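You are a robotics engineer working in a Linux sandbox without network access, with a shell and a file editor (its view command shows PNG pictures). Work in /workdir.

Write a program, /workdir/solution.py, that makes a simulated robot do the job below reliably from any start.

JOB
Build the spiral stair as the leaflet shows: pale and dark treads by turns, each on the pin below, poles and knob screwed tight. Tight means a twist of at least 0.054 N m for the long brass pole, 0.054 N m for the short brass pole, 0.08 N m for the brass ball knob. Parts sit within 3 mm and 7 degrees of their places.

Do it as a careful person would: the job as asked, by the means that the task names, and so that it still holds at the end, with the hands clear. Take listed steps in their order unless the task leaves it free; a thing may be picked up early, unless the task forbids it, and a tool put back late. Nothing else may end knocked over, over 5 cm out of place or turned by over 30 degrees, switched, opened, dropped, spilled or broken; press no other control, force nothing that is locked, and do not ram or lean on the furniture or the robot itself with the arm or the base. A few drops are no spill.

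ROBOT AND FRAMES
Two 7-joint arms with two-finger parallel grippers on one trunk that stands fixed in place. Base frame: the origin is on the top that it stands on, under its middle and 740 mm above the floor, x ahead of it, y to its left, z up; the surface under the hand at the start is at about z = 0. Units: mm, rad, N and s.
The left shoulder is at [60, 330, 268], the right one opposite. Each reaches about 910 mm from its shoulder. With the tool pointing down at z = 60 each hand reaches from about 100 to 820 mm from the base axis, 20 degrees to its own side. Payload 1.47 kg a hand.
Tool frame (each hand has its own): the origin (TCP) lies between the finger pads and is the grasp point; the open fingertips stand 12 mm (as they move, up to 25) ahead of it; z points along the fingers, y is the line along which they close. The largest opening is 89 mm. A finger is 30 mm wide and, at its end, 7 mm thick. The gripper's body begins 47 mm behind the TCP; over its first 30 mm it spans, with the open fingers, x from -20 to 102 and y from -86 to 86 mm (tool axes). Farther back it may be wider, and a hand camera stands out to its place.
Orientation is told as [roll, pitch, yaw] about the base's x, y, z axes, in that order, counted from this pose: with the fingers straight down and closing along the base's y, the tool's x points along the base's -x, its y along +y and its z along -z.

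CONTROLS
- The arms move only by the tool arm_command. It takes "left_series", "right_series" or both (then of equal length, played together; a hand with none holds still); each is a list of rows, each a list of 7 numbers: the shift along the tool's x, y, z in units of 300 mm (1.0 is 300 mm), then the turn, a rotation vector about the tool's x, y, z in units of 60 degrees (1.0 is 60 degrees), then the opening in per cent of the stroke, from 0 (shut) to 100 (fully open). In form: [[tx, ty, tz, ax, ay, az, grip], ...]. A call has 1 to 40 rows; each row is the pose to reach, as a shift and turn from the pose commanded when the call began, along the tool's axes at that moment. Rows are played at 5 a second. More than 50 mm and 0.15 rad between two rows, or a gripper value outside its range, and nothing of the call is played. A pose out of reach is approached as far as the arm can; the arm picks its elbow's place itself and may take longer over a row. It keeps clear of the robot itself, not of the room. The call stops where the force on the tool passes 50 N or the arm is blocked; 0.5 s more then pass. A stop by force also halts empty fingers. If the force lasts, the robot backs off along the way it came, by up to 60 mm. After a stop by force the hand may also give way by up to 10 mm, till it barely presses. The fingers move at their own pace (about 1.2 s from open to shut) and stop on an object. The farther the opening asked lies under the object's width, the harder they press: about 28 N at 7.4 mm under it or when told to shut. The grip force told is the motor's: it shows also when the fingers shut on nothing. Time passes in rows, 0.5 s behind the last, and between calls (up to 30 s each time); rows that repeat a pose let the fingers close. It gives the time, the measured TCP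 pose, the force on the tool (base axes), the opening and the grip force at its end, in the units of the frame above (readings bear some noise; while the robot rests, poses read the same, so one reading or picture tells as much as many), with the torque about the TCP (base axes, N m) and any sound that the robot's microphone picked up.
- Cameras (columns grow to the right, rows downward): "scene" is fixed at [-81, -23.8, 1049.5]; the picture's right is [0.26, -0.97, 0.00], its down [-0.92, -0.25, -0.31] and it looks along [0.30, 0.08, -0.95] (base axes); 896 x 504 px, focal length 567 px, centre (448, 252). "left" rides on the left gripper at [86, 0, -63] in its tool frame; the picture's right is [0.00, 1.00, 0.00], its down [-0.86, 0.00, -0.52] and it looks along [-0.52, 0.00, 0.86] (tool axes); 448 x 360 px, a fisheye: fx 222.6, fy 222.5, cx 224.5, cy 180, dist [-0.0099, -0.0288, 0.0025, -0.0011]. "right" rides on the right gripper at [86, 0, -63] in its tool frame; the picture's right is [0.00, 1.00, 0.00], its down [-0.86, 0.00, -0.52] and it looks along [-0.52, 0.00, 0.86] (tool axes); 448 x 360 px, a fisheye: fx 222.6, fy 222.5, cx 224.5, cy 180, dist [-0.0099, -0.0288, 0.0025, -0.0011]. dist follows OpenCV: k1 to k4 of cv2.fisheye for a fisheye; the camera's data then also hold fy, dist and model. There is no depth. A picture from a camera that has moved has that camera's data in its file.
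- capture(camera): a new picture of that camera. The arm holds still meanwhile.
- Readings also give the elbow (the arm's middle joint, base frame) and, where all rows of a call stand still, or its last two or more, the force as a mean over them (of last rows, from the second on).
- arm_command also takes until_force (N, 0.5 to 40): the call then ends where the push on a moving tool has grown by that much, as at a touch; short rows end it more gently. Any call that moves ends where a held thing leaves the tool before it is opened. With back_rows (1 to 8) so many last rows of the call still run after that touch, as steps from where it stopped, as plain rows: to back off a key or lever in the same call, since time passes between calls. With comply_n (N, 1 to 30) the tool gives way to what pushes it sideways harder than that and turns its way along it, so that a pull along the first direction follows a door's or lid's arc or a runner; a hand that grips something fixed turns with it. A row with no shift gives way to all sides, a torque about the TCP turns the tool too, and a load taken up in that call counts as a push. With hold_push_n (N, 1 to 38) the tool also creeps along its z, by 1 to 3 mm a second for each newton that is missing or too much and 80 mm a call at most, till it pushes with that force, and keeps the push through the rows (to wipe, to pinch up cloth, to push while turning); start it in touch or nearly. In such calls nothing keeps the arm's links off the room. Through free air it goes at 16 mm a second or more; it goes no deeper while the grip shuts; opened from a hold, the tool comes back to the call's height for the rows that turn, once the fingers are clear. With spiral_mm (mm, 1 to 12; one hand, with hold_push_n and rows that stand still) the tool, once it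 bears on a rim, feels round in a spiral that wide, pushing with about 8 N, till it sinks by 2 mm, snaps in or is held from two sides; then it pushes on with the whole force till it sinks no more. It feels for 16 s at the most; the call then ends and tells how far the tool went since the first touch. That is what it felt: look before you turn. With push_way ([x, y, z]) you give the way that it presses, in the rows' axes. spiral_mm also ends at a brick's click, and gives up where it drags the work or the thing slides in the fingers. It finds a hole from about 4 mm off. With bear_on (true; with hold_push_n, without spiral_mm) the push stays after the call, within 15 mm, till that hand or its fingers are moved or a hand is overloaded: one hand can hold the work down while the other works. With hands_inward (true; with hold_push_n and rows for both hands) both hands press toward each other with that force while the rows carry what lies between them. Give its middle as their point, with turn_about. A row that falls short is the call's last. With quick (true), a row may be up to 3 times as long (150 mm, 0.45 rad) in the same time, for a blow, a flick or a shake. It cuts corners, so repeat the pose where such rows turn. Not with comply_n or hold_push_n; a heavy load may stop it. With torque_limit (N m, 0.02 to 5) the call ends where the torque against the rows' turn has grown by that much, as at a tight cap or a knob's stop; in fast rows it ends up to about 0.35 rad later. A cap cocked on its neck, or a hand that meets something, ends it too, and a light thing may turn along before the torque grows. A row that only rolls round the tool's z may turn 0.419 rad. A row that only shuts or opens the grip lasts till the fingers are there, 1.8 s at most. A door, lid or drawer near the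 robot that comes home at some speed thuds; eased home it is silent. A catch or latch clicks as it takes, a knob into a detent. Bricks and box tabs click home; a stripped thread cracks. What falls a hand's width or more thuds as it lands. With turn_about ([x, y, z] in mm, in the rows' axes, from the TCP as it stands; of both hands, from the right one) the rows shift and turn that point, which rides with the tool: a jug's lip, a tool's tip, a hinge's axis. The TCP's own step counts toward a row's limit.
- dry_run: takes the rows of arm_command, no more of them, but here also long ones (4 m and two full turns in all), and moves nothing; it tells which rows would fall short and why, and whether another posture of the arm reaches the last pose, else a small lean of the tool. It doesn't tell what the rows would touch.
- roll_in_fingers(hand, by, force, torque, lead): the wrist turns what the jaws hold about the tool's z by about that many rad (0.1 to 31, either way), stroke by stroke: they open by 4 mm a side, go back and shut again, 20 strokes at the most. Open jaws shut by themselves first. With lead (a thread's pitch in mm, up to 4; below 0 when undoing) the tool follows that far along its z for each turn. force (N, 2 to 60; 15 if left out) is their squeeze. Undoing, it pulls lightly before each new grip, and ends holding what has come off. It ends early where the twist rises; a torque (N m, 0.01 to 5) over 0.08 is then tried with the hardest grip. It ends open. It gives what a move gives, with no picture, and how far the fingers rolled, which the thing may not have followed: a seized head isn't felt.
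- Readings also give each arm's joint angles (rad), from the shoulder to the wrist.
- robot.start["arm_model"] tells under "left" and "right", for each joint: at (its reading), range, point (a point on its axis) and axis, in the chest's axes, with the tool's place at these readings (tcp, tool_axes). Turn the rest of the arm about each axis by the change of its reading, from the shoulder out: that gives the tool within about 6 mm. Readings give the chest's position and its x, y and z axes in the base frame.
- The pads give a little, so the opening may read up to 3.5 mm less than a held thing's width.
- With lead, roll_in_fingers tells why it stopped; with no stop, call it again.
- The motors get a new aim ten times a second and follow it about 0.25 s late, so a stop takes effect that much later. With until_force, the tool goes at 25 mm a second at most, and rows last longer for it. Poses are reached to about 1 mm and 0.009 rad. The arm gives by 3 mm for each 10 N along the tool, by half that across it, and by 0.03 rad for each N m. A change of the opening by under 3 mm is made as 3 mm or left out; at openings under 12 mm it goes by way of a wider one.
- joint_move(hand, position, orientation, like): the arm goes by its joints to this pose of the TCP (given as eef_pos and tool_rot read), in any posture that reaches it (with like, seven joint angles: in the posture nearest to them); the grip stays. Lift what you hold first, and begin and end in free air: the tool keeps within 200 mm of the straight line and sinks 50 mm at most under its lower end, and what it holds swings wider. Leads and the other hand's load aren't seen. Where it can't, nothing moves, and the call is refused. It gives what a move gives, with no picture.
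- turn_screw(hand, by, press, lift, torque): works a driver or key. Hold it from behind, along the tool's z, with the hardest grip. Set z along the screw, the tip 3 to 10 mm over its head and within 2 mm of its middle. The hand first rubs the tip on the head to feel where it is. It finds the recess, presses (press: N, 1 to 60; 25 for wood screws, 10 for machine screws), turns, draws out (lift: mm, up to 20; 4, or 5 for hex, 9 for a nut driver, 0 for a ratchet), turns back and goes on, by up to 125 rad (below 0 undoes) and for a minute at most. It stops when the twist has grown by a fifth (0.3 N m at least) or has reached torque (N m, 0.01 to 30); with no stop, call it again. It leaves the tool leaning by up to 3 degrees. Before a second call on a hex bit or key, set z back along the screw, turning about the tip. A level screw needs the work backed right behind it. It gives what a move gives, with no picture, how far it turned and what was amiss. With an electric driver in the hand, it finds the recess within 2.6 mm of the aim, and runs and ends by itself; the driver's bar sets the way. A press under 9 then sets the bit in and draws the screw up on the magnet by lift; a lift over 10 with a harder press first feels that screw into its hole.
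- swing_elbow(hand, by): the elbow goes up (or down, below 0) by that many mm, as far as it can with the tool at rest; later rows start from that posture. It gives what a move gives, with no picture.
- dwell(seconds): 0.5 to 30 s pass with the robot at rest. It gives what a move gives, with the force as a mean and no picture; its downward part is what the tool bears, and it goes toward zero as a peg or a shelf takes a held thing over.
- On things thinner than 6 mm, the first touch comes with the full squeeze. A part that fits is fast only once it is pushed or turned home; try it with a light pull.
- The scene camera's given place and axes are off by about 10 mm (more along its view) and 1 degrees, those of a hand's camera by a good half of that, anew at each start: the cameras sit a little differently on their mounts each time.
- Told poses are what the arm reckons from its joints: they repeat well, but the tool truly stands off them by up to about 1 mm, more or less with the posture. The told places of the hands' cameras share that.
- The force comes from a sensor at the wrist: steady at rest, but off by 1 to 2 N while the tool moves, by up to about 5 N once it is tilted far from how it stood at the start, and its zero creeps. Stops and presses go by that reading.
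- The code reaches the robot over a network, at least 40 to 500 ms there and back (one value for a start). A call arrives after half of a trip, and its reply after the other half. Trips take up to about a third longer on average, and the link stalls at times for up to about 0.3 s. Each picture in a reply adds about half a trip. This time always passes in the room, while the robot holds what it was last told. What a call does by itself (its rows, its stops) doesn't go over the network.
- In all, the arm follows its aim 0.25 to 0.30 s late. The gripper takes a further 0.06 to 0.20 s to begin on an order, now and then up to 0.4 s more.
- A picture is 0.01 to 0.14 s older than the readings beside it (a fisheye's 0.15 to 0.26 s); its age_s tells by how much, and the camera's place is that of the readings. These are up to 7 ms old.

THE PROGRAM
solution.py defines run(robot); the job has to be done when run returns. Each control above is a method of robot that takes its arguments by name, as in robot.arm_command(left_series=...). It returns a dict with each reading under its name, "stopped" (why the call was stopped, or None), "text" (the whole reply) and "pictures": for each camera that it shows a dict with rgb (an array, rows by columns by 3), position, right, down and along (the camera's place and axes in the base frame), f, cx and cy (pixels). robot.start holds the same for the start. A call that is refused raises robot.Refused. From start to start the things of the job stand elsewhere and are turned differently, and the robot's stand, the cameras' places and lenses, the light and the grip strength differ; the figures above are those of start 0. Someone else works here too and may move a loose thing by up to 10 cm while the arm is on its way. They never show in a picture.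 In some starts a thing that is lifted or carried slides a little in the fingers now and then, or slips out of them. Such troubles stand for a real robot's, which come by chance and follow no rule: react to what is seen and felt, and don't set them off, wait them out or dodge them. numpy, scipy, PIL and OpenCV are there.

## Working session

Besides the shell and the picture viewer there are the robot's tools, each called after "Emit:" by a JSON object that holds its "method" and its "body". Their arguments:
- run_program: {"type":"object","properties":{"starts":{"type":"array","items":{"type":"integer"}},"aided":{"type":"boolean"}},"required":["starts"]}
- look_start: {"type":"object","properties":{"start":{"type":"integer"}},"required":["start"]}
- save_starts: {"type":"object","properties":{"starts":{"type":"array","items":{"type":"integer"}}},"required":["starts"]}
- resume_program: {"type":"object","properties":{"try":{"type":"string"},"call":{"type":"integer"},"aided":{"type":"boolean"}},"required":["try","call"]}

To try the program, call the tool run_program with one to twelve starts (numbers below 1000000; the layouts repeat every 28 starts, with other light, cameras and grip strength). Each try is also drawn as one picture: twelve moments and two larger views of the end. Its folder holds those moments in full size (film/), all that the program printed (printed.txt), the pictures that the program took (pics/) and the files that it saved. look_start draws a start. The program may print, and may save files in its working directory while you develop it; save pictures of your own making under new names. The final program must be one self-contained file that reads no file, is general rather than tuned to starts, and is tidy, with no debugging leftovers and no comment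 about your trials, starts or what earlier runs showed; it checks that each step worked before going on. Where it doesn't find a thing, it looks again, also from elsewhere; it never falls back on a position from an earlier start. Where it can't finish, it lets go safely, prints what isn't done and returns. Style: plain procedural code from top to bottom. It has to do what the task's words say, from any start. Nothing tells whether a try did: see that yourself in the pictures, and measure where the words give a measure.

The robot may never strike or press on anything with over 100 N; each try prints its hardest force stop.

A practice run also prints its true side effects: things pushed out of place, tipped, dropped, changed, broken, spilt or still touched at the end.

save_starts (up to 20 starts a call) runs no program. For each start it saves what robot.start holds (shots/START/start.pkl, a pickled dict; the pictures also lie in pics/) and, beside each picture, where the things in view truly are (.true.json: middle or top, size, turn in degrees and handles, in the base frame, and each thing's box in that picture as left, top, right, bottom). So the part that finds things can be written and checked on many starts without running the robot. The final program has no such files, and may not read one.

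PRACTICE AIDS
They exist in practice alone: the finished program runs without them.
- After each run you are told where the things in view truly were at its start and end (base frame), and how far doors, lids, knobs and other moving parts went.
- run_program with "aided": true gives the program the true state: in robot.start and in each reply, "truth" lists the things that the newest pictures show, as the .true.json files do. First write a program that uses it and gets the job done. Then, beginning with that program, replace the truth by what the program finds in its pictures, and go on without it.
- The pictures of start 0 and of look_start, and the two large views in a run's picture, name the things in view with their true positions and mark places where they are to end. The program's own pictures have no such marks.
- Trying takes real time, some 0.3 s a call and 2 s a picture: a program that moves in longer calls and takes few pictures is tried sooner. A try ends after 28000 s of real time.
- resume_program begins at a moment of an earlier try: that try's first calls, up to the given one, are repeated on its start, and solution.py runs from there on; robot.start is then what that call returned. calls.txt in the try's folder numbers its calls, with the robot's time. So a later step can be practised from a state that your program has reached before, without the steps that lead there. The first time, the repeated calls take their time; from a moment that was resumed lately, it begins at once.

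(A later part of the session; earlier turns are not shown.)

```bash
cd /workdir && cat src/a_shapes.py src/b_vision.py
```

```text
"""Build the model spiral stair: long pole, seven treads, short pole, four treads, landing, knob.

Everything is found with the hand cameras, by laying the parts' outlines over the pictures.
Lengths are in mm, angles in rad. A pose is a pair (position, rotation matrix).
"""
from itertools import product
from types import SimpleNamespace as Record

import cv2
import numpy as np
from scipy.spatial.distance import cdist
from scipy.spatial.transform import Rotation

DEG = np.pi / 180
UP = np.array([0.0, 0.0, 1.0])
HANDS = ("right", "left")


class Trouble(Exception):
    """A step that did not work."""


# ---------------------------------------------------------------- poses

def turn(vector):
    """The rotation matrix of a rotation vector."""
    return cv2.Rodrigues(np.asarray(vector, float))[0]


def turn_between(R0, R1):
    """The rotation vector, in base axes, that leads from R0 to R1."""
    return Rotation.from_matrix(R1 @ R0.T).as_rotvec()


def spin(angle):
    return turn(angle * UP)


def wrap(angle):
    return (angle + np.pi) % (2 * np.pi) - np.pi


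def heading(R):
    """The turn about the vertical of a part or a tool, told by its y axis."""
    return np.arctan2(-R[0, 1], R[1, 1])


def lean(R):
    """How far a part is from upright."""
    return np.arccos(np.clip(R[2, 2], -1, 1))


def upright(way):
    """The least turn that points a direction straight up."""
    return Rotation.align_vectors([UP], [way])[0].as_matrix()


def tool_axes(roll, pitch, yaw):
    return Rotation.from_euler("xyz", [roll, pitch, yaw]).as_matrix() @ np.diag([-1.0, 1.0, -1.0])


def chain(a, b):
    return a[0] + a[1] @ b[0], a[1] @ b[1]


def invert(pose):
    return -pose[0] @ pose[1], pose[1].T


def shifted(pose, shift):
    return pose[0] + shift, pose[1]


def outward(pose, points):
    return points @ pose[1].T + pose[0]


def inward(pose, points):
    return (points - pose[0]) @ pose[1]


def polar(radius, degrees):
    return radius * np.cos(degrees * DEG), radius * np.sin(degrees * DEG)


def norm(vectors):
    return np.linalg.norm(vectors, axis=-1)


# ---------------------------------------------------------------- the kit

MAT_TOP = 10.0
SLAB_TOP = 16.7          # over the plinth's foot
BOSS_TOP = 29.0
RISE = 17.0              # of one tread
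FIRST_PIN = 120 * DEG    # in the plinth's axes
STUD = 9.0
BALL_MIDDLE = 19.0       # over the knob's foot
POLE_BODY = {"long pole": 119.0, "short pole": 86.0}
WEDGE = {"tread": 15 * DEG, "landing": 35 * DEG}   # the middle of a step's plate
DROOP = turn([*polar(2.3 * DEG, 130), 0])          # of a step that hangs on the pole


def prism(corners, z0, z1):
    return Record(form="prism", corners=np.array(corners, float), z0=z0, z1=z1)


def block(x0, x1, y0, y1, z0, z1):
    return prism([[x0, y0], [x1, y0], [x1, y1], [x0, y1]], z0, z1)


def rod(xy, r, z0, z1, rims=()):
    return Record(form="rod", xy=np.array(xy, float), r=r, z0=z0, z1=z1, rims=rims)


def rim(xy, r, z):
    return Record(form="rim", xy=np.array(xy, float), r=r, rims=(z,))


def ball(xy, r, z):
    return Record(form="ball", middle=np.array([*xy, z], float), r=r)


def step_shape(end, balusters, height):
    """A hub with a wedge of a plate. The origin is under the hub, the pin's hole lies on x."""
    arc = [polar(68, a) for a in np.linspace(-9.2, end, round(end / 8) + 2)]
    solids = [prism([polar(12, -89)] + arc + [polar(12, end + 80)], 0, 6),
              rod((0, 0), 12, 0, RISE, (0, RISE)), rim((0, 0), 6.4, RISE), rim((57.2, 0), 2.8, 6)]
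    for angle in balusters:
        solids += [rod(polar(63.2, angle), 1.27, 6, height), ball(polar(63.2, angle), 2.3, height)]
    return solids


def pole_shape(body):
    return [rod((0, 0), 6, 0, body - 1.2, (0, body - 1.2)), rod((0, 0), 3, body - 1.2, body + STUD - 0.6, (body + STUD - 0.6,))]


BOSS = [rod((0, 0), 12, SLAB_TOP, BOSS_TOP, (SLAB_TOP, BOSS_TOP)), rod((0, 0), 3, BOSS_TOP, 37.4, (37.4,))]
SHAPES = {
    "boss": BOSS,
    "plinth": [block(-80, 80, -80, 80, 0, SLAB_TOP), *BOSS, rod(polar(57.2, 120), 4.5, SLAB_TOP, BOSS_TOP, (SLAB_TOP, BOSS_TOP)),
               rod(polar(57.2, 120), 2, BOSS_TOP, 34.5)],
    "tread": step_shape(38.8, [10.5], 62.6) + [rod(polar(57.2, 30), 4.5, 6, RISE, (RISE,)), rod(polar(57.2, 30), 2, RISE, 22.5)],
    "landing": step_shape(78.8, [10.5, 31.5, 52.5, 73.5], 69),
    "long pole": pole_shape(POLE_BODY["long pole"]),
    "short pole": pole_shape(POLE_BODY["short pole"]),
    "knob": [rod((0, 0), 9, 0, 11, (0,)), ball((0, 0), 12, BALL_MIDDLE)],
    "holder": [block(-40, 40, -11, 11, 0, 18)],
}


def spheres_of(solids):
    """Spheres (x, y, z, r) that stand in for a shape where clearances are reckoned."""
    found = []
    for s in solids:
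        if s.form == "ball":
            found.append([*s.middle, s.r])
        elif s.form == "rod":
            r = max(s.r, 3)
            found += [[*s.xy, z, r + 1] for z in np.linspace(s.z0 + r / 2, s.z1 - r / 2, int((s.z1 - s.z0) / (1.5 * r)) + 2)]
        elif s.form == "prism":
            r, middle = (s.z1 - s.z0) / 2 + 1, s.corners.mean(0)
            inset = s.corners - (s.corners - middle) / norm(s.corners - middle)[:, None] * r
            for share in np.linspace(1, 0, int(norm(inset - middle).min() / (3 * r)) + 2, endpoint=False):
                ring = middle + share * (inset - middle)
                for a, b in zip(ring, np.roll(ring, -1, 0)):
                    found += [[*xy, (s.z0 + s.z1) / 2, r]
                              for xy in np.linspace(a, b, int(norm(b - a) / (2 * r)) + 1, endpoint=False)]
    return np.array(found)


SPHERES = {kind: spheres_of(solids) for kind, solids in SHAPES.items()}
SPHERES["landing"] = np.vstack([SPHERES["landing"], [[*polar(63.2, a), 65, 5] for a in range(10, 78, 6)]])


def spheres_at(kind, pose):
    return np.c_[outward(pose, SPHERES[kind][:, :3]), SPHERES[kind][:, 3]]


def hand_boxes(width):
    """The gripper with its camera as boxes (x0, x1, y0, y1, z0, z1) in the tool's axes."""
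    half, tip = width / 2, 25 - 13 * (max(width - 30, 0) / 59) ** 2
    finger = [[-12.5, 12.5, half, half + 8, tip - 12, tip], [-16, 16, half, half + 13, -45, tip - 6],
              [-8, 8, half, half + 32, -45, tip - 43], [-8, 8, half, min(half + 51, 86), -62, -31]]
    other = [[x0, x1, -y1, -y0, z0, z1] for x0, x1, y0, y1, z0, z1 in finger]
    body = [[-27, 30, -53, 53, -85, -44], [-38, 38, -53, 53, -160, -85], [-53, 0, -18, 18, -120, -77],
            [38, 80, -12, 12, -120, -86], [70, 104, -22, 22, -90, -56]]
    return np.array(finger + other + body, float)


# ---------------------------------------------------------------- pictures

COLOUR_MIX = np.array([[0.3, 0.4, 0.2], [1.5, -1.5, 0], [0.5, 0.5, -1]], np.float32)


def edge_field(colour, floor=1.5):
    """Each pixel's edge direction, as the cosine and sine of its double; strong and weak edges count alike."""
    gx, gy = (cv2.Sobel(colour, cv2.CV_32F, dx, 1 - dx, scale=1 / 8) for dx in (1, 0))
    xx, yy, xy = (gx * gx).sum(2), (gy * gy).sum(2), (gx * gy).sum(2)
    return np.dstack([xx - yy, 2 * xy]) / (cv2.GaussianBlur(xx + yy, (0, 0), 1.0) + (xx + yy) + 2 * floor ** 2)[..., None] * 2


def make_view(picture, arm):
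    """A hand camera's picture with all that is needed to lay outlines over it."""
    rgb = np.asarray(picture["rgb"], np.float32)
    u, _, vt = np.linalg.svd(np.array([picture["right"], picture["down"], picture["along"]], float).T)
    even = cv2.GaussianBlur(16 * np.sqrt(rgb + 4) @ COLOUR_MIX.T, (0, 0), 0.6)
    field = edge_field(even, 2.5)
    view = Record(arm=arm, tool=arm.pose, width=arm.width, rgb=rgb, colour=rgb @ COLOUR_MIX.T, even=even, field=field,
                  soft_field=cv2.GaussianBlur(field, (0, 0), 1.3), told=(np.array(picture["position"], float), u @ vt),
                  focus=np.array([picture["f"], picture.get("fy", picture["f"])]), lens=np.array(picture["dist"]),
                  centre=np.array([picture["cx"], picture["cy"]]))
    mount_view(view)
    view.brass = np.log((rgb[..., 1] + 6) / (rgb[..., 2] + 6))
    view.brass -= np.median(view.brass[view.open > 0])
    return view


def mount_view(view):
    """Set where the camera was, and which of its pixels show something other than the hand."""
    view.eye, view.axes = chain(view.told, (view.arm.mount[:3], turn(view.arm.mount[3:])))
    view.open = np.zeros(view.rgb.shape[:2], np.uint8)
    cv2.circle(view.open, tuple(int(c) for c in view.centre), 219, 1, -1)
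    view.open[:3] = view.open[305:] = 0
    for box in hand_boxes(view.width)[:8]:
        uv = project(view, outward(view.tool, hand_corners(box[None] + [-1, 1, -1, 1, 0, 1])))
        cv2.fillConvexPoly(view.open, cv2.convexHull(np.round(uv).astype(np.int32)), 0)


def project(view, points):
    X = (points - view.eye) @ view.axes
    r = np.maximum(np.hypot(X[..., 0], X[..., 1]), 1e-9)
    angle = np.arctan2(r, X[..., 2])
    a2, k = np.minimum(angle, 1.35) ** 2, view.lens
    return (X[..., :2] * (angle * (1 + a2 * (k[0] + a2 * (k[1] + a2 * (k[2] + a2 * k[3])))) / r)[..., None] * view.focus
            + view.centre)


def sample(image, uv, how=cv2.INTER_LINEAR):
    """An image's values at a table of pixel positions."""
    uv = uv.astype(np.float32)
    return cv2.remap(image, uv[..., 0], uv[..., 1], how)


def in_sight(view, uv):
    return sample(view.open, uv.reshape(-1, uv.shape[-2], 2), cv2.INTER_NEAREST).reshape(uv.shape[:-1]) > 0


# ---------------------------------------------------------------- outlines

def outline(solids, eye, spacing):
    """Points and directions along a shape's edges and silhouettes, as seen from the eye."""
    points, ways = [], []

    def line(a, b):
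        a, b = np.array(a, float), np.array(b, float)
        count = int(norm(b - a) / spacing) + 1
        points.append(a + (np.arange(count)[:, None] + 0.5) / count * (b - a))
        ways.append(np.tile((b - a) / norm(b - a), (count, 1)))

    def ring(middle, r, u, v):
        angles = np.linspace(0, 2 * np.pi, int(2 * np.pi * r / spacing) + 3, endpoint=False)[:, None]
        points.append(middle + r * (np.cos(angles) * u + np.sin(angles) * v))
        ways.append(np.cos(angles) * v - np.sin(angles) * u)

    for s in solids:
        if s.form == "prism":
            for a, b in zip(s.corners, np.roll(s.corners, -1, 0)):
                line([*a, s.z0], [*b, s.z0])
                line([*a, s.z1], [*b, s.z1])
        elif s.form == "ball":
            sight = (eye - s.middle) / norm(eye - s.middle)
            u = np.cross(sight, [0.02, 0.01, 1])
            sine = s.r / norm(eye - s.middle)
            ring(s.middle + sight * s.r * sine, s.r * np.sqrt(1 - sine ** 2), u / norm(u), np.cross(sight, u) / norm(u))
        else:
            for z in s.rims:
                ring(np.array([*s.xy, z]), s.r, *np.eye(3)[:2])
            toward = eye[:2] - s.xy
            if s.form == "rod" and norm(toward) > s.r:
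                for angle in np.arctan2(toward[1], toward[0]) + np.array([-1, 1]) * np.arccos(s.r / norm(toward)):
                    xy = s.xy + polar(s.r, angle / DEG)
                    line([*xy, s.z0], [*xy, s.z1])
    return np.vstack(points), np.vstack(ways)


def hidden(solids, points, eye, grow):
    """Which points a shape, grown by that much, hides from the eye."""
    sight, out = eye - points, np.zeros(len(points), bool)
    climb = np.where(abs(sight[:, 2]) < 1e-9, 1e-9, sight[:, 2])
    for s in solids:
        if s.form == "ball":
            t = np.clip(((s.middle - points) * sight).sum(1) / (sight * sight).sum(1), 0, 1)
            out |= norm(points + t[:, None] * sight - s.middle) < s.r + grow
        elif s.form != "rim":
            ta, tb = (s.z0 - grow - points[:, 2]) / climb, (s.z1 + grow - points[:, 2]) / climb
            first, last = np.maximum(np.minimum(ta, tb), 0), np.minimum(np.maximum(ta, tb), 1)
            if s.form == "rod":
                offset, way = points[:, :2] - s.xy, sight[:, :2]
                t = np.clip(-(offset * way).sum(1) / np.maximum((way * way).sum(1), 1e-9), first, np.maximum(first, last))
                out |= (first < last) & (norm(offset + t[:, None] * way) < s.r + grow)
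            else:
                sides = np.roll(s.corners, -1, 0) - s.corners
                normals = sides[:, ::-1] * [1, -1] / norm(sides)[:, None]
                rate = sight[:, :2] @ normals.T
                rate[abs(rate) < 1e-9] = 1e-9
                t = ((normals * s.corners).sum(1) + grow - points[:, :2] @ normals.T) / rate
                out |= np.maximum(first, np.where(rate < 0, t, 0).max(1)) < np.minimum(last, np.where(rate > 0, t, 1).min(1))
    return out


def seen_edges(view, group, pose, blockers=()):
    """The visible edge points of a group of (kind, pose within the group), with their pixels and normals."""
    members = [(kind, chain(pose, inner)) for kind, inner in group]
    points, ways = [], []
    for kind, where in members:
        eye = inward(where, view.eye)
        p, w = outline(SHAPES[kind], eye, max(norm(eye) / 110, 1.0))
        own = ~hidden(SHAPES[kind], p, eye, -0.12)
        p, w = outward(where, p[own]), w[own] @ where[1].T
        free = np.ones(len(p), bool)
        for other_kind, other in members + list(blockers):
            if other is not where:
                free &= ~hidden(SHAPES[other_kind], inward(other, p), inward(other, view.eye), 0.3)
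        points.append(p[free])
        ways.append(w[free])
    points, ways = np.vstack(points), np.vstack(ways)
    if not len(points):
        return points, points[:, :2], points[:, :2]
    uv = project(view, points)
    along = project(view, points + 0.1 * ways) - uv
    keep = in_sight(view, uv) & (norm(along) * norm(points - view.eye) > 0.03 * view.focus[0])
    return points[keep], uv[keep], along[keep, ::-1] * [1, -1] / norm(along[keep])[:, None]


def nearest_edges(view, uv, normals, reach):
    """How many pixels along each normal the picture's edge lies, and how much that counts."""
    steps = np.arange(-reach - 1, reach + 1.01, 0.5)
    lines = uv[:, None] + steps[:, None] * normals[:, None]
    aside = 0.8 * normals[:, None, ::-1] * [-1, 1]
    profile = sum(sample(view.colour, lines + k * aside, cv2.INTER_CUBIC) for k in (-1, 0, 1)) / 3
    slope = norm(profile[:, 2:] - profile[:, :-2])
    peaks = np.where((slope[:, 1:-1] >= slope[:, 2:]) & (slope[:, 1:-1] > slope[:, :-2]), slope[:, 1:-1], 0)
    best = (peaks * np.exp(-0.5 * (steps[2:-2] / (0.8 * reach)) ** 2)).argmax(1)
    before, top, after = (slope[np.arange(len(uv)), best + k] for k in range(3))
    offsets = steps[best + 2] + 0.25 * (before - after) / np.minimum(before - 2 * top + after, -1e-6)
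    return np.where(peaks.max(1) > 0, offsets, 0), np.clip((np.where(peaks.max(1) > 0, top, 0) - 3) / 20, 0, 1)


def pixel_rates(view, points, normals):
    """How far each point's picture moves along its normal for a mm along x, y and z."""
    uv = project(view, points)
    return np.stack([((project(view, points + 0.1 * e) - uv) * normals).sum(1) / 0.1 for e in np.eye(3)], 1)
< truncated lines 354-368 >

def quality(views, group, pose, blockers=()):
    """The share of an outline that the pictures bear out."""
    total, count = 0.0, 20
    for view in views:
        _, uv, normals = seen_edges(view, group, pose, blockers)
        if len(uv):
            total, count = total + agreement(view.field, uv, normals).sum(), count + len(uv)
    return total / count


def fit(views, group, pose, freedom, reaches=(5, 3, 2, 1.5), blockers=(), expected=None):
    """Shift and turn an outline onto the pictures' edges. Freedom is how far from the expected pose
    it may be along and about x, y and z."""
    expected = expected or pose
    pull = np.diag(0.5 / np.array(freedom, float) ** 2)
    for reach in reaches:
        rows, offsets, weights = [np.zeros((0, 6))], [[]], [[]]
        for view in views:
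            points, uv, normals = seen_edges(view, group, pose, blockers)
            if len(points):
                rates = pixel_rates(view, points, normals)
                offset, weight = nearest_edges(view, uv, normals, reach)
                rows.append(np.c_[rates, np.cross(points - pose[0], rates)])
                offsets.append(offset)
                weights.append(weight)
        J, offsets, weights = np.vstack(rows), np.concatenate(offsets), np.concatenate(weights)
        back, change = np.r_[expected[0] - pose[0], turn_between(pose[1], expected[1])], np.zeros(6)
        for width in (2, 1, 0.5, 0.5):
            w = weights / (1 + ((offsets - J @ change) / max(width * reach / 3, 0.3)) ** 2)
            change = np.linalg.solve(J.T @ (J * w[:, None]) + pull, J.T @ (w * offsets) + pull @ back)
        pose = pose[0] + change[:3], turn(change[3:]) @ pose[1]
    return pose


def likeliest(views, kind, poses, count):
    """The few of many poses whose outlines lie best on the pictures, none much like another."""
    places, turns = np.array([p for p, _ in poses]), np.array([R for _, R in poses])
    points, ways = FACES[kind]
    points, ways = places[:, None] + points @ turns.transpose(0, 2, 1), ways @ turns.transpose(0, 2, 1)
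    scores = 0
    for view in views:
        uv = project(view, points)
        along = project(view, points + 0.1 * ways) - uv
        normals = along[..., ::-1] * [1, -1] / np.maximum(norm(along), 1e-9)[..., None]
        scores = scores + (agreement(view.soft_field, uv, normals) * in_sight(view, uv)).sum(1)
    chosen = []
    for _ in range(count):
        best = scores.argmax()
        chosen.append(poses[best])
        scores[norm(points - points[best]).max(1) < 5] = -np.inf
    return chosen


def upper_edges(solids):
    """The edges that show from above, with thin rods as lines: enough to compare many poses quickly."""
    eye = np.array([1.0, 1.0, 1e4])
    points, ways = outline([s for s in solids if s.form != "ball"], eye, 4.0)
    keep = ~hidden(solids, points, eye, -0.12) & (points[:, 2] > 1) & (ways[:, 2] < 0.5)
    rods = [[*s.xy, z] for s in solids if s.form == "rod" and s.r < 2 for z in np.arange(s.z0 + 6, s.z1, 6)]
    return np.vstack([points[keep], *rods]), np.vstack([ways[keep], *[UP] * len(rods)])


FACES = {kind: upper_edges(SHAPES[kind]) for kind in ("plinth", "tread", "landing")}


# ---------------------------------------------------------------- finding the parts

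GOOD = 0.52   # the quality at which an outline counts as found
CELL = 1.5    # of the plans that are searched for round and for brass things
FLOORS = np.array([0, MAT_TOP, MAT_TOP + SLAB_TOP])   # what things stand on: bench, mat, plinth
LEVEL = (50, 50, 0.3, 0.002, 0.002, 1)
LOOSE = (50, 50, 10, 0.2, 0.2, 1)
KNOB_LYING = turn([0, 81 * DEG, 0])
DEPTH_ERRORS = range(-30, 31, 6)   # how far a camera may be off along its view before it is calibrated


def ring_kernel(radii):
    y, x = np.mgrid[-11:12, -11:12] * CELL
    band = sum(np.exp(-0.5 * ((np.hypot(x, y) - r) / 1.1) ** 2) / r for r in radii)
    angle = 2 * np.arctan2(y, x)
    return [(band * wave(angle) / band.sum()).astype(np.float32) for wave in (np.cos, np.sin)]


def plan(views, area, z, radii=None):
    """Over an area (x0, x1, y0, y1) at a height: how well rings of these radii show, or else how brassy it is."""
    x, y = np.meshgrid(np.arange(area[0], area[1], CELL), np.arange(area[2], area[3], CELL))
    cells = np.dstack([x, y, np.full_like(x, z)])
    total, weights = np.zeros(x.shape), np.full(x.shape, 0.3)
    for view in views:
        uv = project(view, cells)
        slant = norm(cells[..., :2] - view.eye[:2]) / (view.eye[2] - z)
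        weight = cv2.erode(in_sight(view, uv).astype(np.uint8), np.ones((9, 9))) * np.clip(1.5 - slant, 0, 1) ** 2
        if radii:
            field = edge_field(sample(view.even, uv), 2.5)
            value = sum(cv2.filter2D(field[..., i], -1, kernel) for i, kernel in enumerate(ring_kernel(radii)))
        else:
            value = cv2.erode(cv2.GaussianBlur(sample(view.brass, uv), (0, 0), 1), np.ones((3, 3)))
        total, weights = total + weight * value, weights + weight
    return total / weights


def peaks(values, area, count):
    """The places of a plan's highest peaks."""
    values = values.astype(np.float32)
    rows, columns = np.nonzero(values == cv2.dilate(values, np.ones((15, 15))))
    order = np.argsort(-values[rows, columns])[:count]
    return np.c_[area[0] + columns[order] * CELL, area[2] + rows[order] * CELL]


def best_views(views, point, count=3):
    """The views that show a point and its surroundings best."""
    around = point + np.array([[0, 0, 0], [0, 0, 0], [35, 0, 0], [-35, 0, 0], [0, 35, 0], [0, -35, 0]])
    merits = [in_sight(v, project(v, around)).mean() ** 2 * (v.eye - point)[2] / norm(v.eye - point) ** 2 for v in views]
    return [views[i] for i in np.argsort(merits)[::-1][:count] if merits[i] > 0.25 * max(merits)]


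def best_fit(views, kind, guesses, freedom, blockers=()):
    """The part that comes of the best of several guesses."""
    poses = [fit(views, alone(kind), guess, freedom, blockers=blockers) for guess in guesses]
    marks = [quality(views, alone(kind), pose, blockers) for pose in poses]
    return Record(kind=kind, pose=poses[int(np.argmax(marks))], quality=max(marks))


def outlines(parts):
    return [(part.kind, part.pose) for part in parts]


def middle_of(part):
    return outward(part.pose, SPHERES[part.kind][:, :3].mean(0))


def apart(parts):
    """These parts, without those that lie where an earlier one does."""
    return [part for i, part in enumerate(parts) if all(norm(middle_of(part) - middle_of(other)) > 10 for other in parts[:i])]


def find_stair(views, area, group, depths=(0,)):
    """The plinth with what has been built on it: its pose and its quality."""
    top = MAT_TOP + BOSS_TOP + RISE * sum(kind in WEDGE for kind, _ in group)
    found = [(None, 0.0)]
    for xy in peaks(plan(views, area, top, [12]) + plan(views, area, top), area, 6):
        for view in best_views(views, np.array([*xy, 30]), 1):
            sight = view.eye - [*xy, top]
            guesses = [([*xy, MAT_TOP] + depth * sight / norm(sight), spin(a * DEG)) for a in range(0, 360, 2) for depth in depths]
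            for guess in likeliest([view], "plinth", guesses, 5):
                pose = fit([view], group, guess, (50, 50, 5, 0.02, 0.02, 1))
                found.append((pose, quality([view], group, pose)))
    return max(found, key=lambda entry: entry[1])


def finger_edges(view):
    """Points along the silhouettes of the wide open fingers, with their pixels and normals."""
    edges = np.array([[[-15, 44.75, -22], [-15, 44.75, 6]], [[-11, 44.4, 10], [11, 44.4, 10]],
                      [[15, 46, 10.2], [15, 50, 10.2]], [[15, 52, 7], [15, 52, -2]]])
    lines = [np.linspace(*edge * [1, side, 1], int(norm(edge[1] - edge[0])) + 2) for edge in edges for side in (1, -1)]
    points, ahead = (outward(view.tool, np.vstack([line[part] for line in lines])) for part in (slice(-1), slice(1, None)))
    uv = project(view, points)
    along = project(view, ahead) - uv
    return points, uv, along[:, ::-1] * [1, -1] / norm(along)[:, None]


def calibrate(views, plinth):
    """Work out how a hand's camera really sits, from its fingers and from the plinth as seen from several sides.
    Returns the plinth's pose, or None if too few of the pictures show it well."""
    arm, sightings = views[0].arm, []
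    guesses = [shifted(plinth, shift) for shift in product(range(-27, 28, 3), range(-27, 28, 3), DEPTH_ERRORS)]
    for view in views:
        seen = best_fit([view], "plinth", likeliest([view], "plinth", guesses, 4), (50, 50, 8, 0.02, 0.02, 0.05))
        points, uv, normals = seen_edges(view, alone("plinth"), seen.pose)
        if len(uv) > 150 and seen.quality > 0.45:
            offsets, weights = nearest_edges(view, uv, normals, 1.5)
            sightings.append((view, inward(seen.pose, points), uv + offsets[:, None] * normals, normals, weights))
    if len(sightings) < 2:
        return None
    pose = np.array([*plinth[0][:2], MAT_TOP]), spin(heading(plinth[1]))
    pull = np.diag([0, 0, 0] + [0.1] * 3 + [3e4] * 3)
    for width, finger_reach in ((20, 0), (5, 0), (2, 0), (1, 0), (3, 7), (2, 5), (1, 3), (0.6, 2), (0.5, 2), (0.5, 2)):
        measured = []
        for view, own, targets, normals, weights in sightings:
            points = outward(pose, own)
            measured.append((view, points, normals, ((targets - project(view, points)) * normals).sum(1), weights, 1))
        for view in views if finger_reach else ():
            points, uv, normals = finger_edges(view)
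            measured.append((view, points, normals, *nearest_edges(view, uv, normals, finger_reach), 0))
        matrix, wish = pull, -pull @ np.r_[0, 0, 0, arm.mount]
        for view, points, normals, offsets, weights, on_plinth in measured:
            rates = pixel_rates(view, points, normals)
            J = np.c_[on_plinth * rates[:, :2], on_plinth * np.cross(points - pose[0], rates)[:, 2],
                      -rates @ view.axes, -np.cross(points - view.eye, rates) @ view.axes]
            w = weights / (1 + (offsets / width) ** 2)
            matrix, wish = matrix + J.T @ (J * w[:, None]), wish + J.T @ (w * offsets)
        change = np.linalg.solve(matrix, wish)
        pose, arm.mount = (pose[0] + [*change[:2], 0], spin(change[2]) @ pose[1]), arm.mount + change[3:]
        for view in views:
            mount_view(view)
    quarters = [(pose[0], spin(a * DEG) @ pose[1]) for a in range(0, 360, 90)]   # only its pin tells them apart
    return max(quarters, key=lambda quarter: quality(views, alone("plinth"), quarter))


LEANS = [np.eye(3)] + [turn(np.array([*polar(size * DEG, way), 0])) for size in (9, 17) for way in range(0, 360, 60)]


def step_at(views, top, kinds, blockers):
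    """The tread or landing whose hub's top is about here."""
    near, found = best_views(views, top), []
    for kind in kinds if near else ():
        guesses = [(top - RISE * tip[:, 2], tip @ spin(a)) for a in np.arange(0, 360, 4) * DEG for tip in LEANS]
        found.append(best_fit(near, kind, likeliest(near, kind, guesses, 2), LOOSE, blockers))
    return max(found, key=lambda part: part.quality + 0.1 * (part.kind == "landing"), default=None)   # it has a tread's edges too


def brightness(views, part):
    """How light a step's plate is against the rest of the pictures."""
    spots = outward(part.pose, np.array([[*polar(r, a), 6] for r in (24, 32, 40, 48) for a in (2, 10, 18, 26)]))
    values = []
    for view in best_views(views, spots.mean(0)):
        uv = project(view, spots)
        seen = in_sight(view, uv)
        if seen.any():
            values.append(np.median(sample(view.rgb, uv[None])[0, seen, 1]) / np.median(view.rgb[view.open > 0, 1]))
    return np.median(values) if values else np.nan


def find_steps(views, area, built, count):
    """What looks like an upright tread or landing in an area, the likeliest first."""
    layers = {z: plan(views, area, z, [6.4, 12]) for z in RISE + np.array([0, MAT_TOP / 2, MAT_TOP])}
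    found = []
    for xy in peaks(np.max(list(layers.values()), 0), area, count):
        cell = int(round((xy[1] - area[2]) / CELL)), int(round((xy[0] - area[0]) / CELL))
        top = np.array([*xy, max(layers, key=lambda z: layers[z][cell])])
        if all(norm(xy - part.pose[0][:2]) > 20 for part in built + [part for part in found if part.quality > GOOD]):
            found += filter(None, [step_at(views, top, ("tread", "landing"), outlines(built))])
    return apart(sorted(found, key=lambda part: -part.quality))


def knob_at(views, spot, blockers=()):
    """The knob, standing or lying, that is about here."""
    floor = FLOORS[abs(FLOORS + 12 - spot[2]).argmin()]
    turns = [np.eye(3)] + [spin(a) @ KNOB_LYING for a in np.arange(0, 360, 20) * DEG]
    guesses = [(np.array([*(spot - along * R[:, 2])[:2], floor - lowest("knob", R)]), R)
               for R in turns for along in (12, BALL_MIDDLE)]
    return best_fit(views, "knob", guesses, (8, 8, 0.1, 0.002, 0.002, 0.3), blockers)


def find_knob(views, area, known, blockers):
    found = []
    for z in FLOORS[:2] + 12:
        for xy in peaks(plan(views, area, z) + plan(views, area, z, [12]), area, 5):
            spot = np.array([*xy, z])
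            near = best_views(views, spot)
            if near and all(sphere_gap(spheres_at(part.kind, part.pose), np.array([[*spot, 0]])) > 3 for part in known):
                found.append(knob_at(near, spot, blockers))
    return max(found, key=lambda part: part.quality, default=None)


def is_brass(views, pole):
    """Whether there is brass all along a supposed pole, which looks duller the more it is seen end on."""
    axis = outward(pole.pose, np.linspace(25, POLE_BODY[pole.kind] - 5, 10)[:, None] * UP)
    total = np.zeros(len(axis))
    for view in best_views(views, axis[5], 4):
        uv = project(view, axis)
        least = 0.25 + 0.4 * norm(np.cross(axis - view.eye, pole.pose[1][:, 2])) / norm(axis - view.eye)
        total += in_sight(view, uv) * (sample(cv2.dilate(cv2.blur(view.brass, (3, 3)), np.ones((3, 3))), uv[None])[0] - least)
    return (total > 0).mean() > 0.85


def find_pole(views, area, kind, built, poles):
    """A pole that stands upright on the mat or on the plinth, other than these."""
    found = []
    for xy in peaks(np.min([plan(views, area, z) for z in (45, 65, 85)], 0), area, 10):
        near = best_views(views, np.array([*xy, 80]), 4)
        floor = MAT_TOP + SLAB_TOP * (abs(inward(built[0].pose, np.array([*xy, MAT_TOP]))).max() < 80)
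        if near and all(norm(xy - part.pose[0][:2]) > 30 for part in built + poles):
            guesses = [(np.array([*(xy + shift), floor]), np.eye(3)) for shift in ((0, 0), (4, 0), (-4, 0), (0, 4), (0, -4))]
            found.append(best_fit(near, kind, guesses, (8, 8, 0.3, 0.005, 0.005, 0.001), outlines(built + poles)))
    return max((pole for pole in found if pole.quality > 0.3 and is_brass(views, pole)),
               key=lambda pole: pole.quality, default=None)
```

```bash
cd /workdir && cat src/b2_fallen.py src/c_motion.py
```

```text
# ---------------------------------------------------------------- finding a part that has fallen

VOXEL = 3.0
VOLUME = (46, 100, 100)   # cells along z, y and x


def directions(count):
    """Unit vectors spread evenly from straight up to straight down."""
    z, angle = np.linspace(1, -1, count), np.arange(count) * np.pi * (3 - np.sqrt(5))
    return np.c_[np.sqrt(1 - z * z) * np.cos(angle), np.sqrt(1 - z * z) * np.sin(angle), z]


WAYS = directions(70)[:35]


def evidence(views, corner, known):
    """For each cell of a volume and each of WAYS: how well the pictures show an edge there that runs that way
    and belongs to no known part."""
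    cells = corner + VOXEL * np.indices(VOLUME).reshape(3, -1).T[:, ::-1]
    total, count = np.zeros((len(WAYS), len(cells)), np.float32), np.full(len(cells), 0.7, np.float32)
    for view in views:
        field = edge_field(view.even, 4.0) * view.open[..., None]
        for kind, pose in known:
            for u, v in np.round(seen_edges(view, alone(kind), pose)[1]).astype(int):
                field[v - 2:v + 3, u - 2:u + 3] = 0
        waves = [(np.cos(a), np.sin(a)) for a in np.arange(12) * 30 * DEG]
        maps = np.array([cv2.GaussianBlur(cv2.dilate(np.clip(-field @ wave, 0, 1) ** 2, np.ones((4, 4))), (0, 0), 1.2)
                         for wave in waves])
        uv = project(view, cells)
        seen = np.flatnonzero(in_sight(view, uv.reshape(-1, VOLUME[2], 2)))
        u, v = np.ceil(uv[seen]).astype(int).T
        rates = np.array([project(view, cells[seen] + e) - uv[seen] for e in np.eye(3)], np.float32).T
        for layer, way in zip(total, WAYS.astype(np.float32)):
            along = rates @ way
            layer[seen] += maps[np.round(np.arctan2(along[1], along[0]) / (15 * DEG)).astype(int) % 12, v, u]
        count[seen] += 1
    return (255 * total / count).astype(np.uint16)


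def squared_up(pose):
    """The same pose of a round part, with its x axis pointing as far down as it can."""
    axis = pose[1][:, 2]
    return pose[0], spin(np.arctan2(axis[1], axis[0])) @ turn([0, lean(pose[1]), 0])


def find_fallen(views, kind, spot, known):
    """A part within 100 mm of a spot, however it lies, or None."""
    corner = np.array([*(spot - VOXEL * np.array(VOLUME[1:]) / 2), 0])
    volume = evidence(best_views(views, np.array([*spot, 30]), 5), corner, known)
    strides, span, found = np.array([1, VOLUME[2], VOLUME[1] * VOLUME[2]]), 15 * VOLUME[1] * VOLUME[2], []
    for up in (directions(280) if kind in WEDGE else
               [turn([0, -a * DEG, 0])[:, 2] for a in range(0 if kind == "knob" else 54, 121, 6)]):
        eye = 1e4 * (up + 0.2 * upright(up)[0])
        points, ways = outline(SHAPES[kind], eye, 2.0)
        low = (points @ up).min()
        keep = np.flatnonzero(~hidden(SHAPES[kind], points, eye, -0.12) & (points @ up < low + 85))
        keep = keep[np.linspace(0, len(keep) - 1, 60).astype(int)]
        for R in [spin(a) @ upright(up) for a in np.arange(0, 360, 12 if kind in WEDGE else 5) * DEG]:
            turned = points[keep] @ R.T
            least = np.array([*turned[:, :2].min(0), low])
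            steps = np.round((turned - least) / VOXEL).astype(int)
            scores = np.zeros(span, np.uint16)
            for layer, offset in zip(abs(ways[keep] @ R.T @ WAYS.T).argmax(1), steps @ strides):
                scores += volume[layer, offset:offset + span]
            scores = scores.reshape(-1, *VOLUME[1:])[:, :VOLUME[1] - steps[:, 1].max(), :VOLUME[2] - steps[:, 0].max()]
            best = np.unravel_index(scores.argmax(), scores.shape)
            found.append((int(scores[best]), corner + VOXEL * np.array(best[::-1]) - least, R))
    guesses = []
    for _, p, R in sorted(found, key=lambda entry: -entry[0])[:400]:
        if len(guesses) < 16 and not any(at_pose((p, R), guess, 8, 0.3) for guess in guesses):
            guesses.append((p, R))
    parts = [best_fit(best_views(views, guess[0], 4), kind, [guess], (20, 20, 20, 0.3, 0.3, 0.3), known) for guess in guesses]
    part = max((part for part in parts if part.quality > GOOD and (kind not in POLE_BODY or is_brass(views, part))),
               key=lambda part: part.quality, default=None)
    if part and kind == "knob":
        part = knob_at(best_views(views, part.pose[0], 4), outward(part.pose, BALL_MIDDLE * UP), known)
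    if part and kind in POLE_BODY:
        ends = [part.pose, chain(part.pose, ((POLE_BODY[kind] + STUD) * UP, turn([np.pi, 0, 0])))]
        guesses = [chain(pose, (slide * UP, np.eye(3))) for pose in ends for slide in range(-9, 10, 3)]
        part = best_fit(best_views(views, part.pose[0], 4), kind, guesses, (3, 3, 3, 0.05, 0.05, 0.05), known)
        part.pose = squared_up(part.pose)
    return part
# ---------------------------------------------------------------- the arms and the room round them

def make_arm(start, name):
    model, chest = start["arm_model"][name], np.array(start["chest position"])
    axes = np.array(model["axis"], float)
    u, _, vt = np.linalg.svd(np.array(model["tool_axes"], float).T)
    return Record(name=name, side=1 if name == "right" else -1, at=np.array(model["at"]), limits=np.array(model["range"]),
                  points=np.array(model["point"]) + chest, axes=axes / norm(axes)[:, None],
                  tool=(np.array(model["tcp"]) + chest, u @ vt), mount=np.zeros(6), grip=100.0, held=None, parked=False)


def forward(arm, q):
    """The tool's pose and the joints' points and axes at these joint angles."""
    shift, R, points, axes = np.zeros(3), np.eye(3), [], []
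    for point, axis, change in zip(arm.points, arm.axes, q - arm.at):
        points.append(R @ point + shift)
        axes.append(R @ axis)
        step = turn(axis * change)
        shift, R = shift + R @ (point - step @ point), R @ step
    return chain((shift, R), arm.tool), np.array(points), np.array(axes)


def solve(arm, pose, q, free=range(7)):
    """The joint angles nearest to q that reach a pose, or None."""
    q, free = np.array(q, float), list(free)
    for _ in range(30):
        (p, R), points, axes = forward(arm, q)
        error = np.r_[(pose[0] - p) / 300, turn_between(R, pose[1])]
        if norm(error) < 2e-3:
            return q
        J = np.c_[np.cross(axes, p - points) / 300, axes].T[:, free]
        change = J.T @ np.linalg.solve(J @ J.T + 1e-4 * np.eye(6), error)
        q[free] += change * min(1, 0.5 / abs(change).max())
    return None


def posture(arm, pose):
    """The joint angles with the elbow up that reach a pose, or None."""
    wrist = pose[0] - 250 * pose[1][:, 2] - arm.points[0]
    bearing = np.arctan2(wrist[1], wrist[0])
    guess = [bearing * arm.side, 0.2, 0, 1.8, 0, 1.2, arm.side * (bearing - heading(pose[1]) - np.pi)]
    q = solve(arm, pose, guess, (0, 1, 3, 4, 5, 6))
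    if q is not None:
        q[6] = wrap(q[6])
    return q


def within_limits(arm, q, margin):
    return q is not None and bool(np.all((q > arm.limits[:, 0] + margin) & (q < arm.limits[:, 1] - margin)))


def link_spheres(arm, q):
    """Spheres over the arm: nine on the column, shoulder and upper arm, then the elbow, forearm and wrist.
    The shoulder bulges inward, the elbow and the wrist outward."""
    (tcp, R), points, axes = forward(arm, q)
    shoulder, elbow, wrist, flange = points[1], points[3], points[5], tcp - 160 * R[:, 2]
    forearm = axes[4] * np.sign(axes[4] @ (wrist - elbow))
    bend, out = wrist - 250 * forearm, -arm.side * axes
    links = [(shoulder * [1, 1, 0], shoulder - 90 * UP, 4, 66),
             (shoulder - 75 * out[1], (2 * shoulder + elbow) / 3 - 75 * out[1], 2, 55),
             (shoulder, (shoulder + elbow) / 2, 3, 78), ((shoulder + 3 * elbow) / 4, elbow, 2, 78),
             (elbow + 80 * out[3], bend + 80 * out[3], 3, 48), (bend, wrist, 6, 56),
             (wrist + 55 * out[5] - 90 * forearm, wrist + 68 * out[5], 3, 46),
             (flange - 95 * R[:, 2], flange - 10 * R[:, 2], 3, 50)]
    return np.array([[*middle, r] for a, b, n, r in links for middle in np.linspace(a, b, n)])


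def hand_corners(boxes):
    return np.vstack([boxes[:, [i, j, k]] for i in (0, 1) for j in (2, 3) for k in (4, 5)])


def box_gap(boxes, spheres):
    beyond = np.maximum(boxes[:, 0::2] - spheres[:, None, :3], spheres[:, None, :3] - boxes[:, 1::2])
    return (norm(np.maximum(beyond, 0)) + np.minimum(beyond.max(2), 0) - spheres[:, 3:]).min()


def sphere_gap(a, b):
    return (cdist(a[:, :3], b[:, :3]) - a[:, 3:] - b[:, 3]).min()


def bench_round(x, y):
    """What the arms keep out of round a plinth at (x, y): boxes, and the leaning leaflet with its side edges."""
    far = 2000
    boxes = [[-far, far, -far, far, -far, -1],                          # the bench
             [x - 125, x + 220, y - 400, y + 400, -far, MAT_TOP - 1],   # the mat
             [x + 385, far, -far, far, -far, far],                      # the wall behind
             [-far, far, -far, y - 650, -far, far],                     # the wall on the right
             [x + 200, far, -far, far, 590, far],                       # the shelf
             [x - 150, far, y + 450, far, -far, 45],                    # cloths beside the mat
             [x - 150, far, y + 490, far, -far, 100],
             [x - 100, far, -far, y - 425, -far, 60],
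             [-far, 70, -50, 50, -far, 95], [-far, 20, -40, 40, -far, far]]   # the scene camera's post
    edges = [[x + 221 + 0.485 * up, y + side, 0.875 * up, 7] for side in (-236, 220) for up in range(0, 310, 12)]
    return Record(boxes=np.array(boxes, float), edges=np.array(edges), middle=np.array([x, y]))


def partner(job, arm):
    return job.arms[HANDS[arm.name == "right"]]


def things(job):
    return job.built + job.loose + job.fixtures


def obstacles(job, arm, without=()):
    """Spheres over the things that stand about and over the other arm."""
    other = partner(job, arm)
    hand = outward(other.aim, np.array([[0, 0, 0], [0, -35, -50], [0, 35, -50], [60, 0, -80], [-10, 0, -110]], float))
    parts = [spheres_at(part.kind, part.pose) for part in things(job) if not any(part is out for out in (arm.held, *without))]
    return np.vstack(parts + [job.bench.edges, link_spheres(other, other.q) + [0, 0, 0, 40], np.c_[hand, np.full(5, 70)]])


def clearance(job, arm, q, pose, width, cloud, load=None):
    """The smallest gap round the arm, its hand and the hand's load (spheres in the tool's axes)."""
    boxes, links = hand_boxes(width), link_spheres(arm, q)
    corners = outward(pose, hand_corners(boxes))
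    probes = np.vstack([np.c_[corners, np.zeros(len(corners))], links[8:]])
    near = np.vstack([cloud[norm(cloud[:, :3] - pose[0]) < 200 + cloud[:, 3]], links[:9] + [0, 0, 0, 10]])
    gaps = [box_gap(boxes, np.c_[inward(pose, near[:, :3]), near[:, 3]]), sphere_gap(links[8:], cloud) - 10,
            sphere_gap(links[18:], links[:8]) + 20]
    if load is not None:
        carried = np.c_[outward(pose, load[:, :3]), load[:, 3]]
        probes = np.vstack([probes, carried])
        gaps.append(sphere_gap(carried, near))
    x, y, z = (probes[:, :3] - [*job.bench.middle, 0]).T
    gaps.append((np.max([(215 - x) * 0.875 + z * 0.485, z - 270, y - 225, -241 - y], 0) - probes[:, 3]).min())   # the leaflet
    probes[:len(corners), 2] += 4 * (inward(pose, corners)[:, 2] > 0)   # the fingertips may come close to the bench
    return min(*gaps, box_gap(job.bench.boxes, probes))


# ---------------------------------------------------------------- moving

def take_readings(job, reply):
    for arm in job.arms.values():
        arm.pose = np.array(reply[arm.name + "_eef_pos"], float), tool_axes(*reply[arm.name + "_tool_rot"])
        arm.q = np.array(reply[arm.name + "_joint angles"], float)
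        arm.width = reply[arm.name + "_gripper_width"]
        arm.force = np.array(reply[arm.name + "_ft_force"], float)
    return reply


def at_pose(a, b, mm=3.0, angle=0.025):
    return norm(a[0] - b[0]) < mm and norm(turn_between(a[1], b[1])) < angle


def sweep(start, end, step=40.0):
    """Poses along the straight way from start to end, a row apart."""
    shift, swing = end[0] - start[0], turn_between(start[1], end[1])
    rows = int(max(norm(shift) / step, norm(swing) / 0.13)) + 1
    return [(start[0] + share * shift, turn(share * swing) @ start[1]) for share in np.arange(1, rows + 1) / rows]


def after_moving(job, arm, reply):
    take_readings(job, reply)
    arm.parked = False
    if arm.held and "left the tool" in (reply["stopped"] or ""):
        arm.aim = arm.pose
        raise Trouble(f"the {release(job, arm).kind} slipped out of the fingers")
    return reply


def release(job, arm):
    """Note that the hand no longer holds its part, which now rests on whatever was below it."""
    part, arm.held = arm.held, None
    part.pose = chain(arm.pose, arm.in_hand)
    others = np.vstack([spheres_at(other.kind, other.pose) for other in things(job) if other is not part])
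    while (part.pose[0][2] + lowest(part.kind, part.pose[1]) > MAT_TOP + 5
           and sphere_gap(spheres_at(part.kind, part.pose), others) > 0):
        part.pose = shifted(part.pose, -5 * UP)
    return part


def play(job, arm, poses, **options):
    """Send poses to an arm as rows. Returns why it stopped, or None."""
    while poses:
        batch, poses = poses[:40], poses[40:]
        rows = [[*(inward(arm.aim, p) / 300), *(turn_between(arm.aim[1], R) @ arm.aim[1] / (60 * DEG)), arm.grip]
                for p, R in batch]
        reply = after_moving(job, arm, job.robot.arm_command(**{arm.name + "_series": np.array(rows).tolist()}, **options))
        arm.aim = arm.pose if reply["stopped"] or "out of reach" in reply["text"] else batch[-1]
        if reply["stopped"] or not at_pose(arm.pose, batch[-1], 5.0, 0.04):
            return reply["stopped"] or "it fell short"
    return None


def move(job, arm, pose, step=40.0):
    """A straight move through free air, which ends at rest."""
    stopped = play(job, arm, sweep(arm.aim, pose, step) + [pose] * 2)
    if stopped:
        raise Trouble(f"the {arm.name} arm stopped: {stopped}")


def feel(job, arm, pose, force, step=4.0):
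    """A straight move that ends at a touch. Returns whether something stopped it."""
    return play(job, arm, sweep(arm.aim, pose, step), until_force=force) is not None


def set_grip(job, arm, percent):
    arm.grip = float(percent)
    play(job, arm, [arm.aim] * 3)


def line_gap(job, arm, q, poses, width, cloud, load=None):
    """The smallest gap along poses that are played as rows, and the joint angles at their end."""
    gap = np.inf
    for pose in poses:
        q = solve(arm, pose, q)
        if not within_limits(arm, q, 0.03) or np.hypot(q[1], q[5]) < 0.3:   # shoulder and wrist both straight: singular
            return -np.inf, None
        gap = min(gap, clearance(job, arm, q, pose, width, cloud, load))
    return gap, q


def crowding(job, arm, stops, width, cloud, load, least, margin, worst):
    """How much a way through these joint angles comes within a margin of things; endless if that is worse than
    the worst, or where less than the least gap is left."""
    if not all(within_limits(arm, q, 0.05) for q in stops[1:]):
        return np.inf
    total = 0.0
    for a, b in zip(stops, stops[1:]):
        done, length = 0.0, abs(b - a).max()
        while done < length:
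            q = a + (b - a) * done / length
            gap = clearance(job, arm, q, forward(arm, q)[0], width, cloud, load)
            stride = np.clip(gap / 400, 0.015, 0.08)
            done, total = done + stride, total + stride * max(margin - gap, 0) ** 2
            if gap < least or total >= worst:
                return np.inf
    return total


SWERVES = np.random.default_rng(0).uniform(-1, 1, (40, 7)) * [0.9, 0.6, 0.5, 0.4, 0.5, 0.5, 0.5]


def bulk(job, arm):
    """What a way has to allow for: the hand's opening, the obstacles and the hand's load."""
    return max(arm.width, arm.grip * 0.89), obstacles(job, arm), arm.held and spheres_at(arm.held.kind, arm.in_hand)


def find_route(job, arm, goal, least=5.0, margin=0.0, swerves=([0, -0.35, 0, 0.25, 0, 0, 0],)):
    """The lowest way to a pose that keeps a margin, or else the roomiest: straight up, across by the joints
    (directly or with a swerve), straight down. None if there is none."""
    width, cloud, load = bulk(job, arm)
    q_goal = posture(arm, goal)
    if not within_limits(arm, q_goal, 0.08):
        return None
    at_start, at_goal = (clearance(job, arm, q, pose, width, cloud, load) - 3 for q, pose in ((arm.q, arm.aim), (q_goal, goal)))
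    best, worst = None, np.inf
    for height in [goal[0][2]] + [h for h in range(120, 481, 40) if h > goal[0][2] + 10]:
        top, over = (shifted(pose, max(height - pose[0][2], 0) * UP) for pose in (arm.aim, goal))
        rising, q_top = line_gap(job, arm, arm.q, sweep(arm.aim, top, 25), width, cloud, load)
        q_over = posture(arm, over)
        if rising < min(at_start, 3) or not within_limits(arm, q_over, 0.08):
            continue
        if line_gap(job, arm, q_over, sweep(over, goal, 25), width, cloud, load)[0] < np.clip(at_goal, 1, 3):
            continue
        for via in [[]] + [[(q_top + q_over) / 2 + swerve] for swerve in swerves]:
            stops = [q_top] + via + [q_over]
            cost = crowding(job, arm, stops, width, cloud, load, min(least, at_start), margin, 0.8 * worst)
            if cost == 0:
                return top, stops, over
            if cost < worst:
                best, worst = (top, stops, over), cost
    return best


def hop(job, arm, q, pose):
    """Move by the joints to a pose, in the posture of these joint angles."""
    angles = Rotation.from_matrix(pose[1] @ tool_axes(0, 0, 0).T).as_euler("xyz")
    try:
        reply = job.robot.joint_move(hand=arm.name, position=pose[0].tolist(), orientation=angles.tolist(), like=q.tolist())
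    except job.robot.Refused as refusal:
        raise Trouble(f"the {arm.name} arm cannot go there: {refusal}")
    after_moving(job, arm, reply)
    arm.aim = pose if at_pose(arm.pose, pose) else arm.pose
    if reply["stopped"]:
        raise Trouble(f"the {arm.name} arm stopped: {reply['stopped']}")


def draw_in(job, arm):
    """Lift an arm a little by its joints, the roomiest way: at the end of its reach it cannot go straight up."""
    width, cloud, load = bulk(job, arm)
    least = min(clearance(job, arm, arm.q, arm.aim, width, cloud, load) - 3, 2)
    ends = np.clip(arm.q + [0, -0.4, 0, 0.45, 0, 0, 0] + 0.3 * SWERVES, arm.limits[:, 0] + 0.2, arm.limits[:, 1] - 0.2)
    costs = [crowding(job, arm, [arm.q, q], width, cloud, load, least, 40, np.inf) for q in ends]
    if min(costs) < np.inf:
        q = ends[np.argmin(costs)]
        hop(job, arm, q, forward(arm, q)[0])


def travel(job, arm, goal, detour=True):
    """Bring a hand, with what it holds, to a pose in free air; by way of its resting place if need be."""
    route = find_route(job, arm, goal, 2.0, 15.0) or find_route(job, arm, goal, 2.0, 15.0, SWERVES)
    if route is None and detour:
        for _ in range(3):
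            if find_route(job, arm, rest_pose(job, arm), 2.0, 0.0, SWERVES):
                break
            draw_in(job, arm)
        travel(job, arm, rest_pose(job, arm), False)
        return travel(job, arm, goal, False)
    if route is None:
        raise Trouble(f"no clear way for the {arm.name} arm")
    top, stops, over = route
    if not at_pose(arm.aim, top):
        move(job, arm, top)
    hops = [q for a, b in zip(stops, stops[1:]) for q in np.linspace(a, b, int(abs(b - a).max() / 1.3) + 2)[1:]]
    for q, pose in zip(hops, [forward(arm, q)[0] for q in hops[:-1]] + [over]):
        hop(job, arm, q, pose)
    move(job, arm, goal)


def camera_over(xy, height, pitch, yaw):
    """The tool's pose that puts its camera at a height over a spot."""
    R = tool_axes(0, pitch, yaw)
    return np.array([*xy, height]) - R @ [86, 0, -63], R


def rest_pose(job, arm):
    x, y = job.bench.middle
    return np.array([x + 5, y - arm.side * 400, 250]), tool_axes(0, 0, -arm.side * 130 * DEG)


def park(job, arm):
    if not arm.parked:
        travel(job, arm, rest_pose(job, arm))
        arm.parked = True
```

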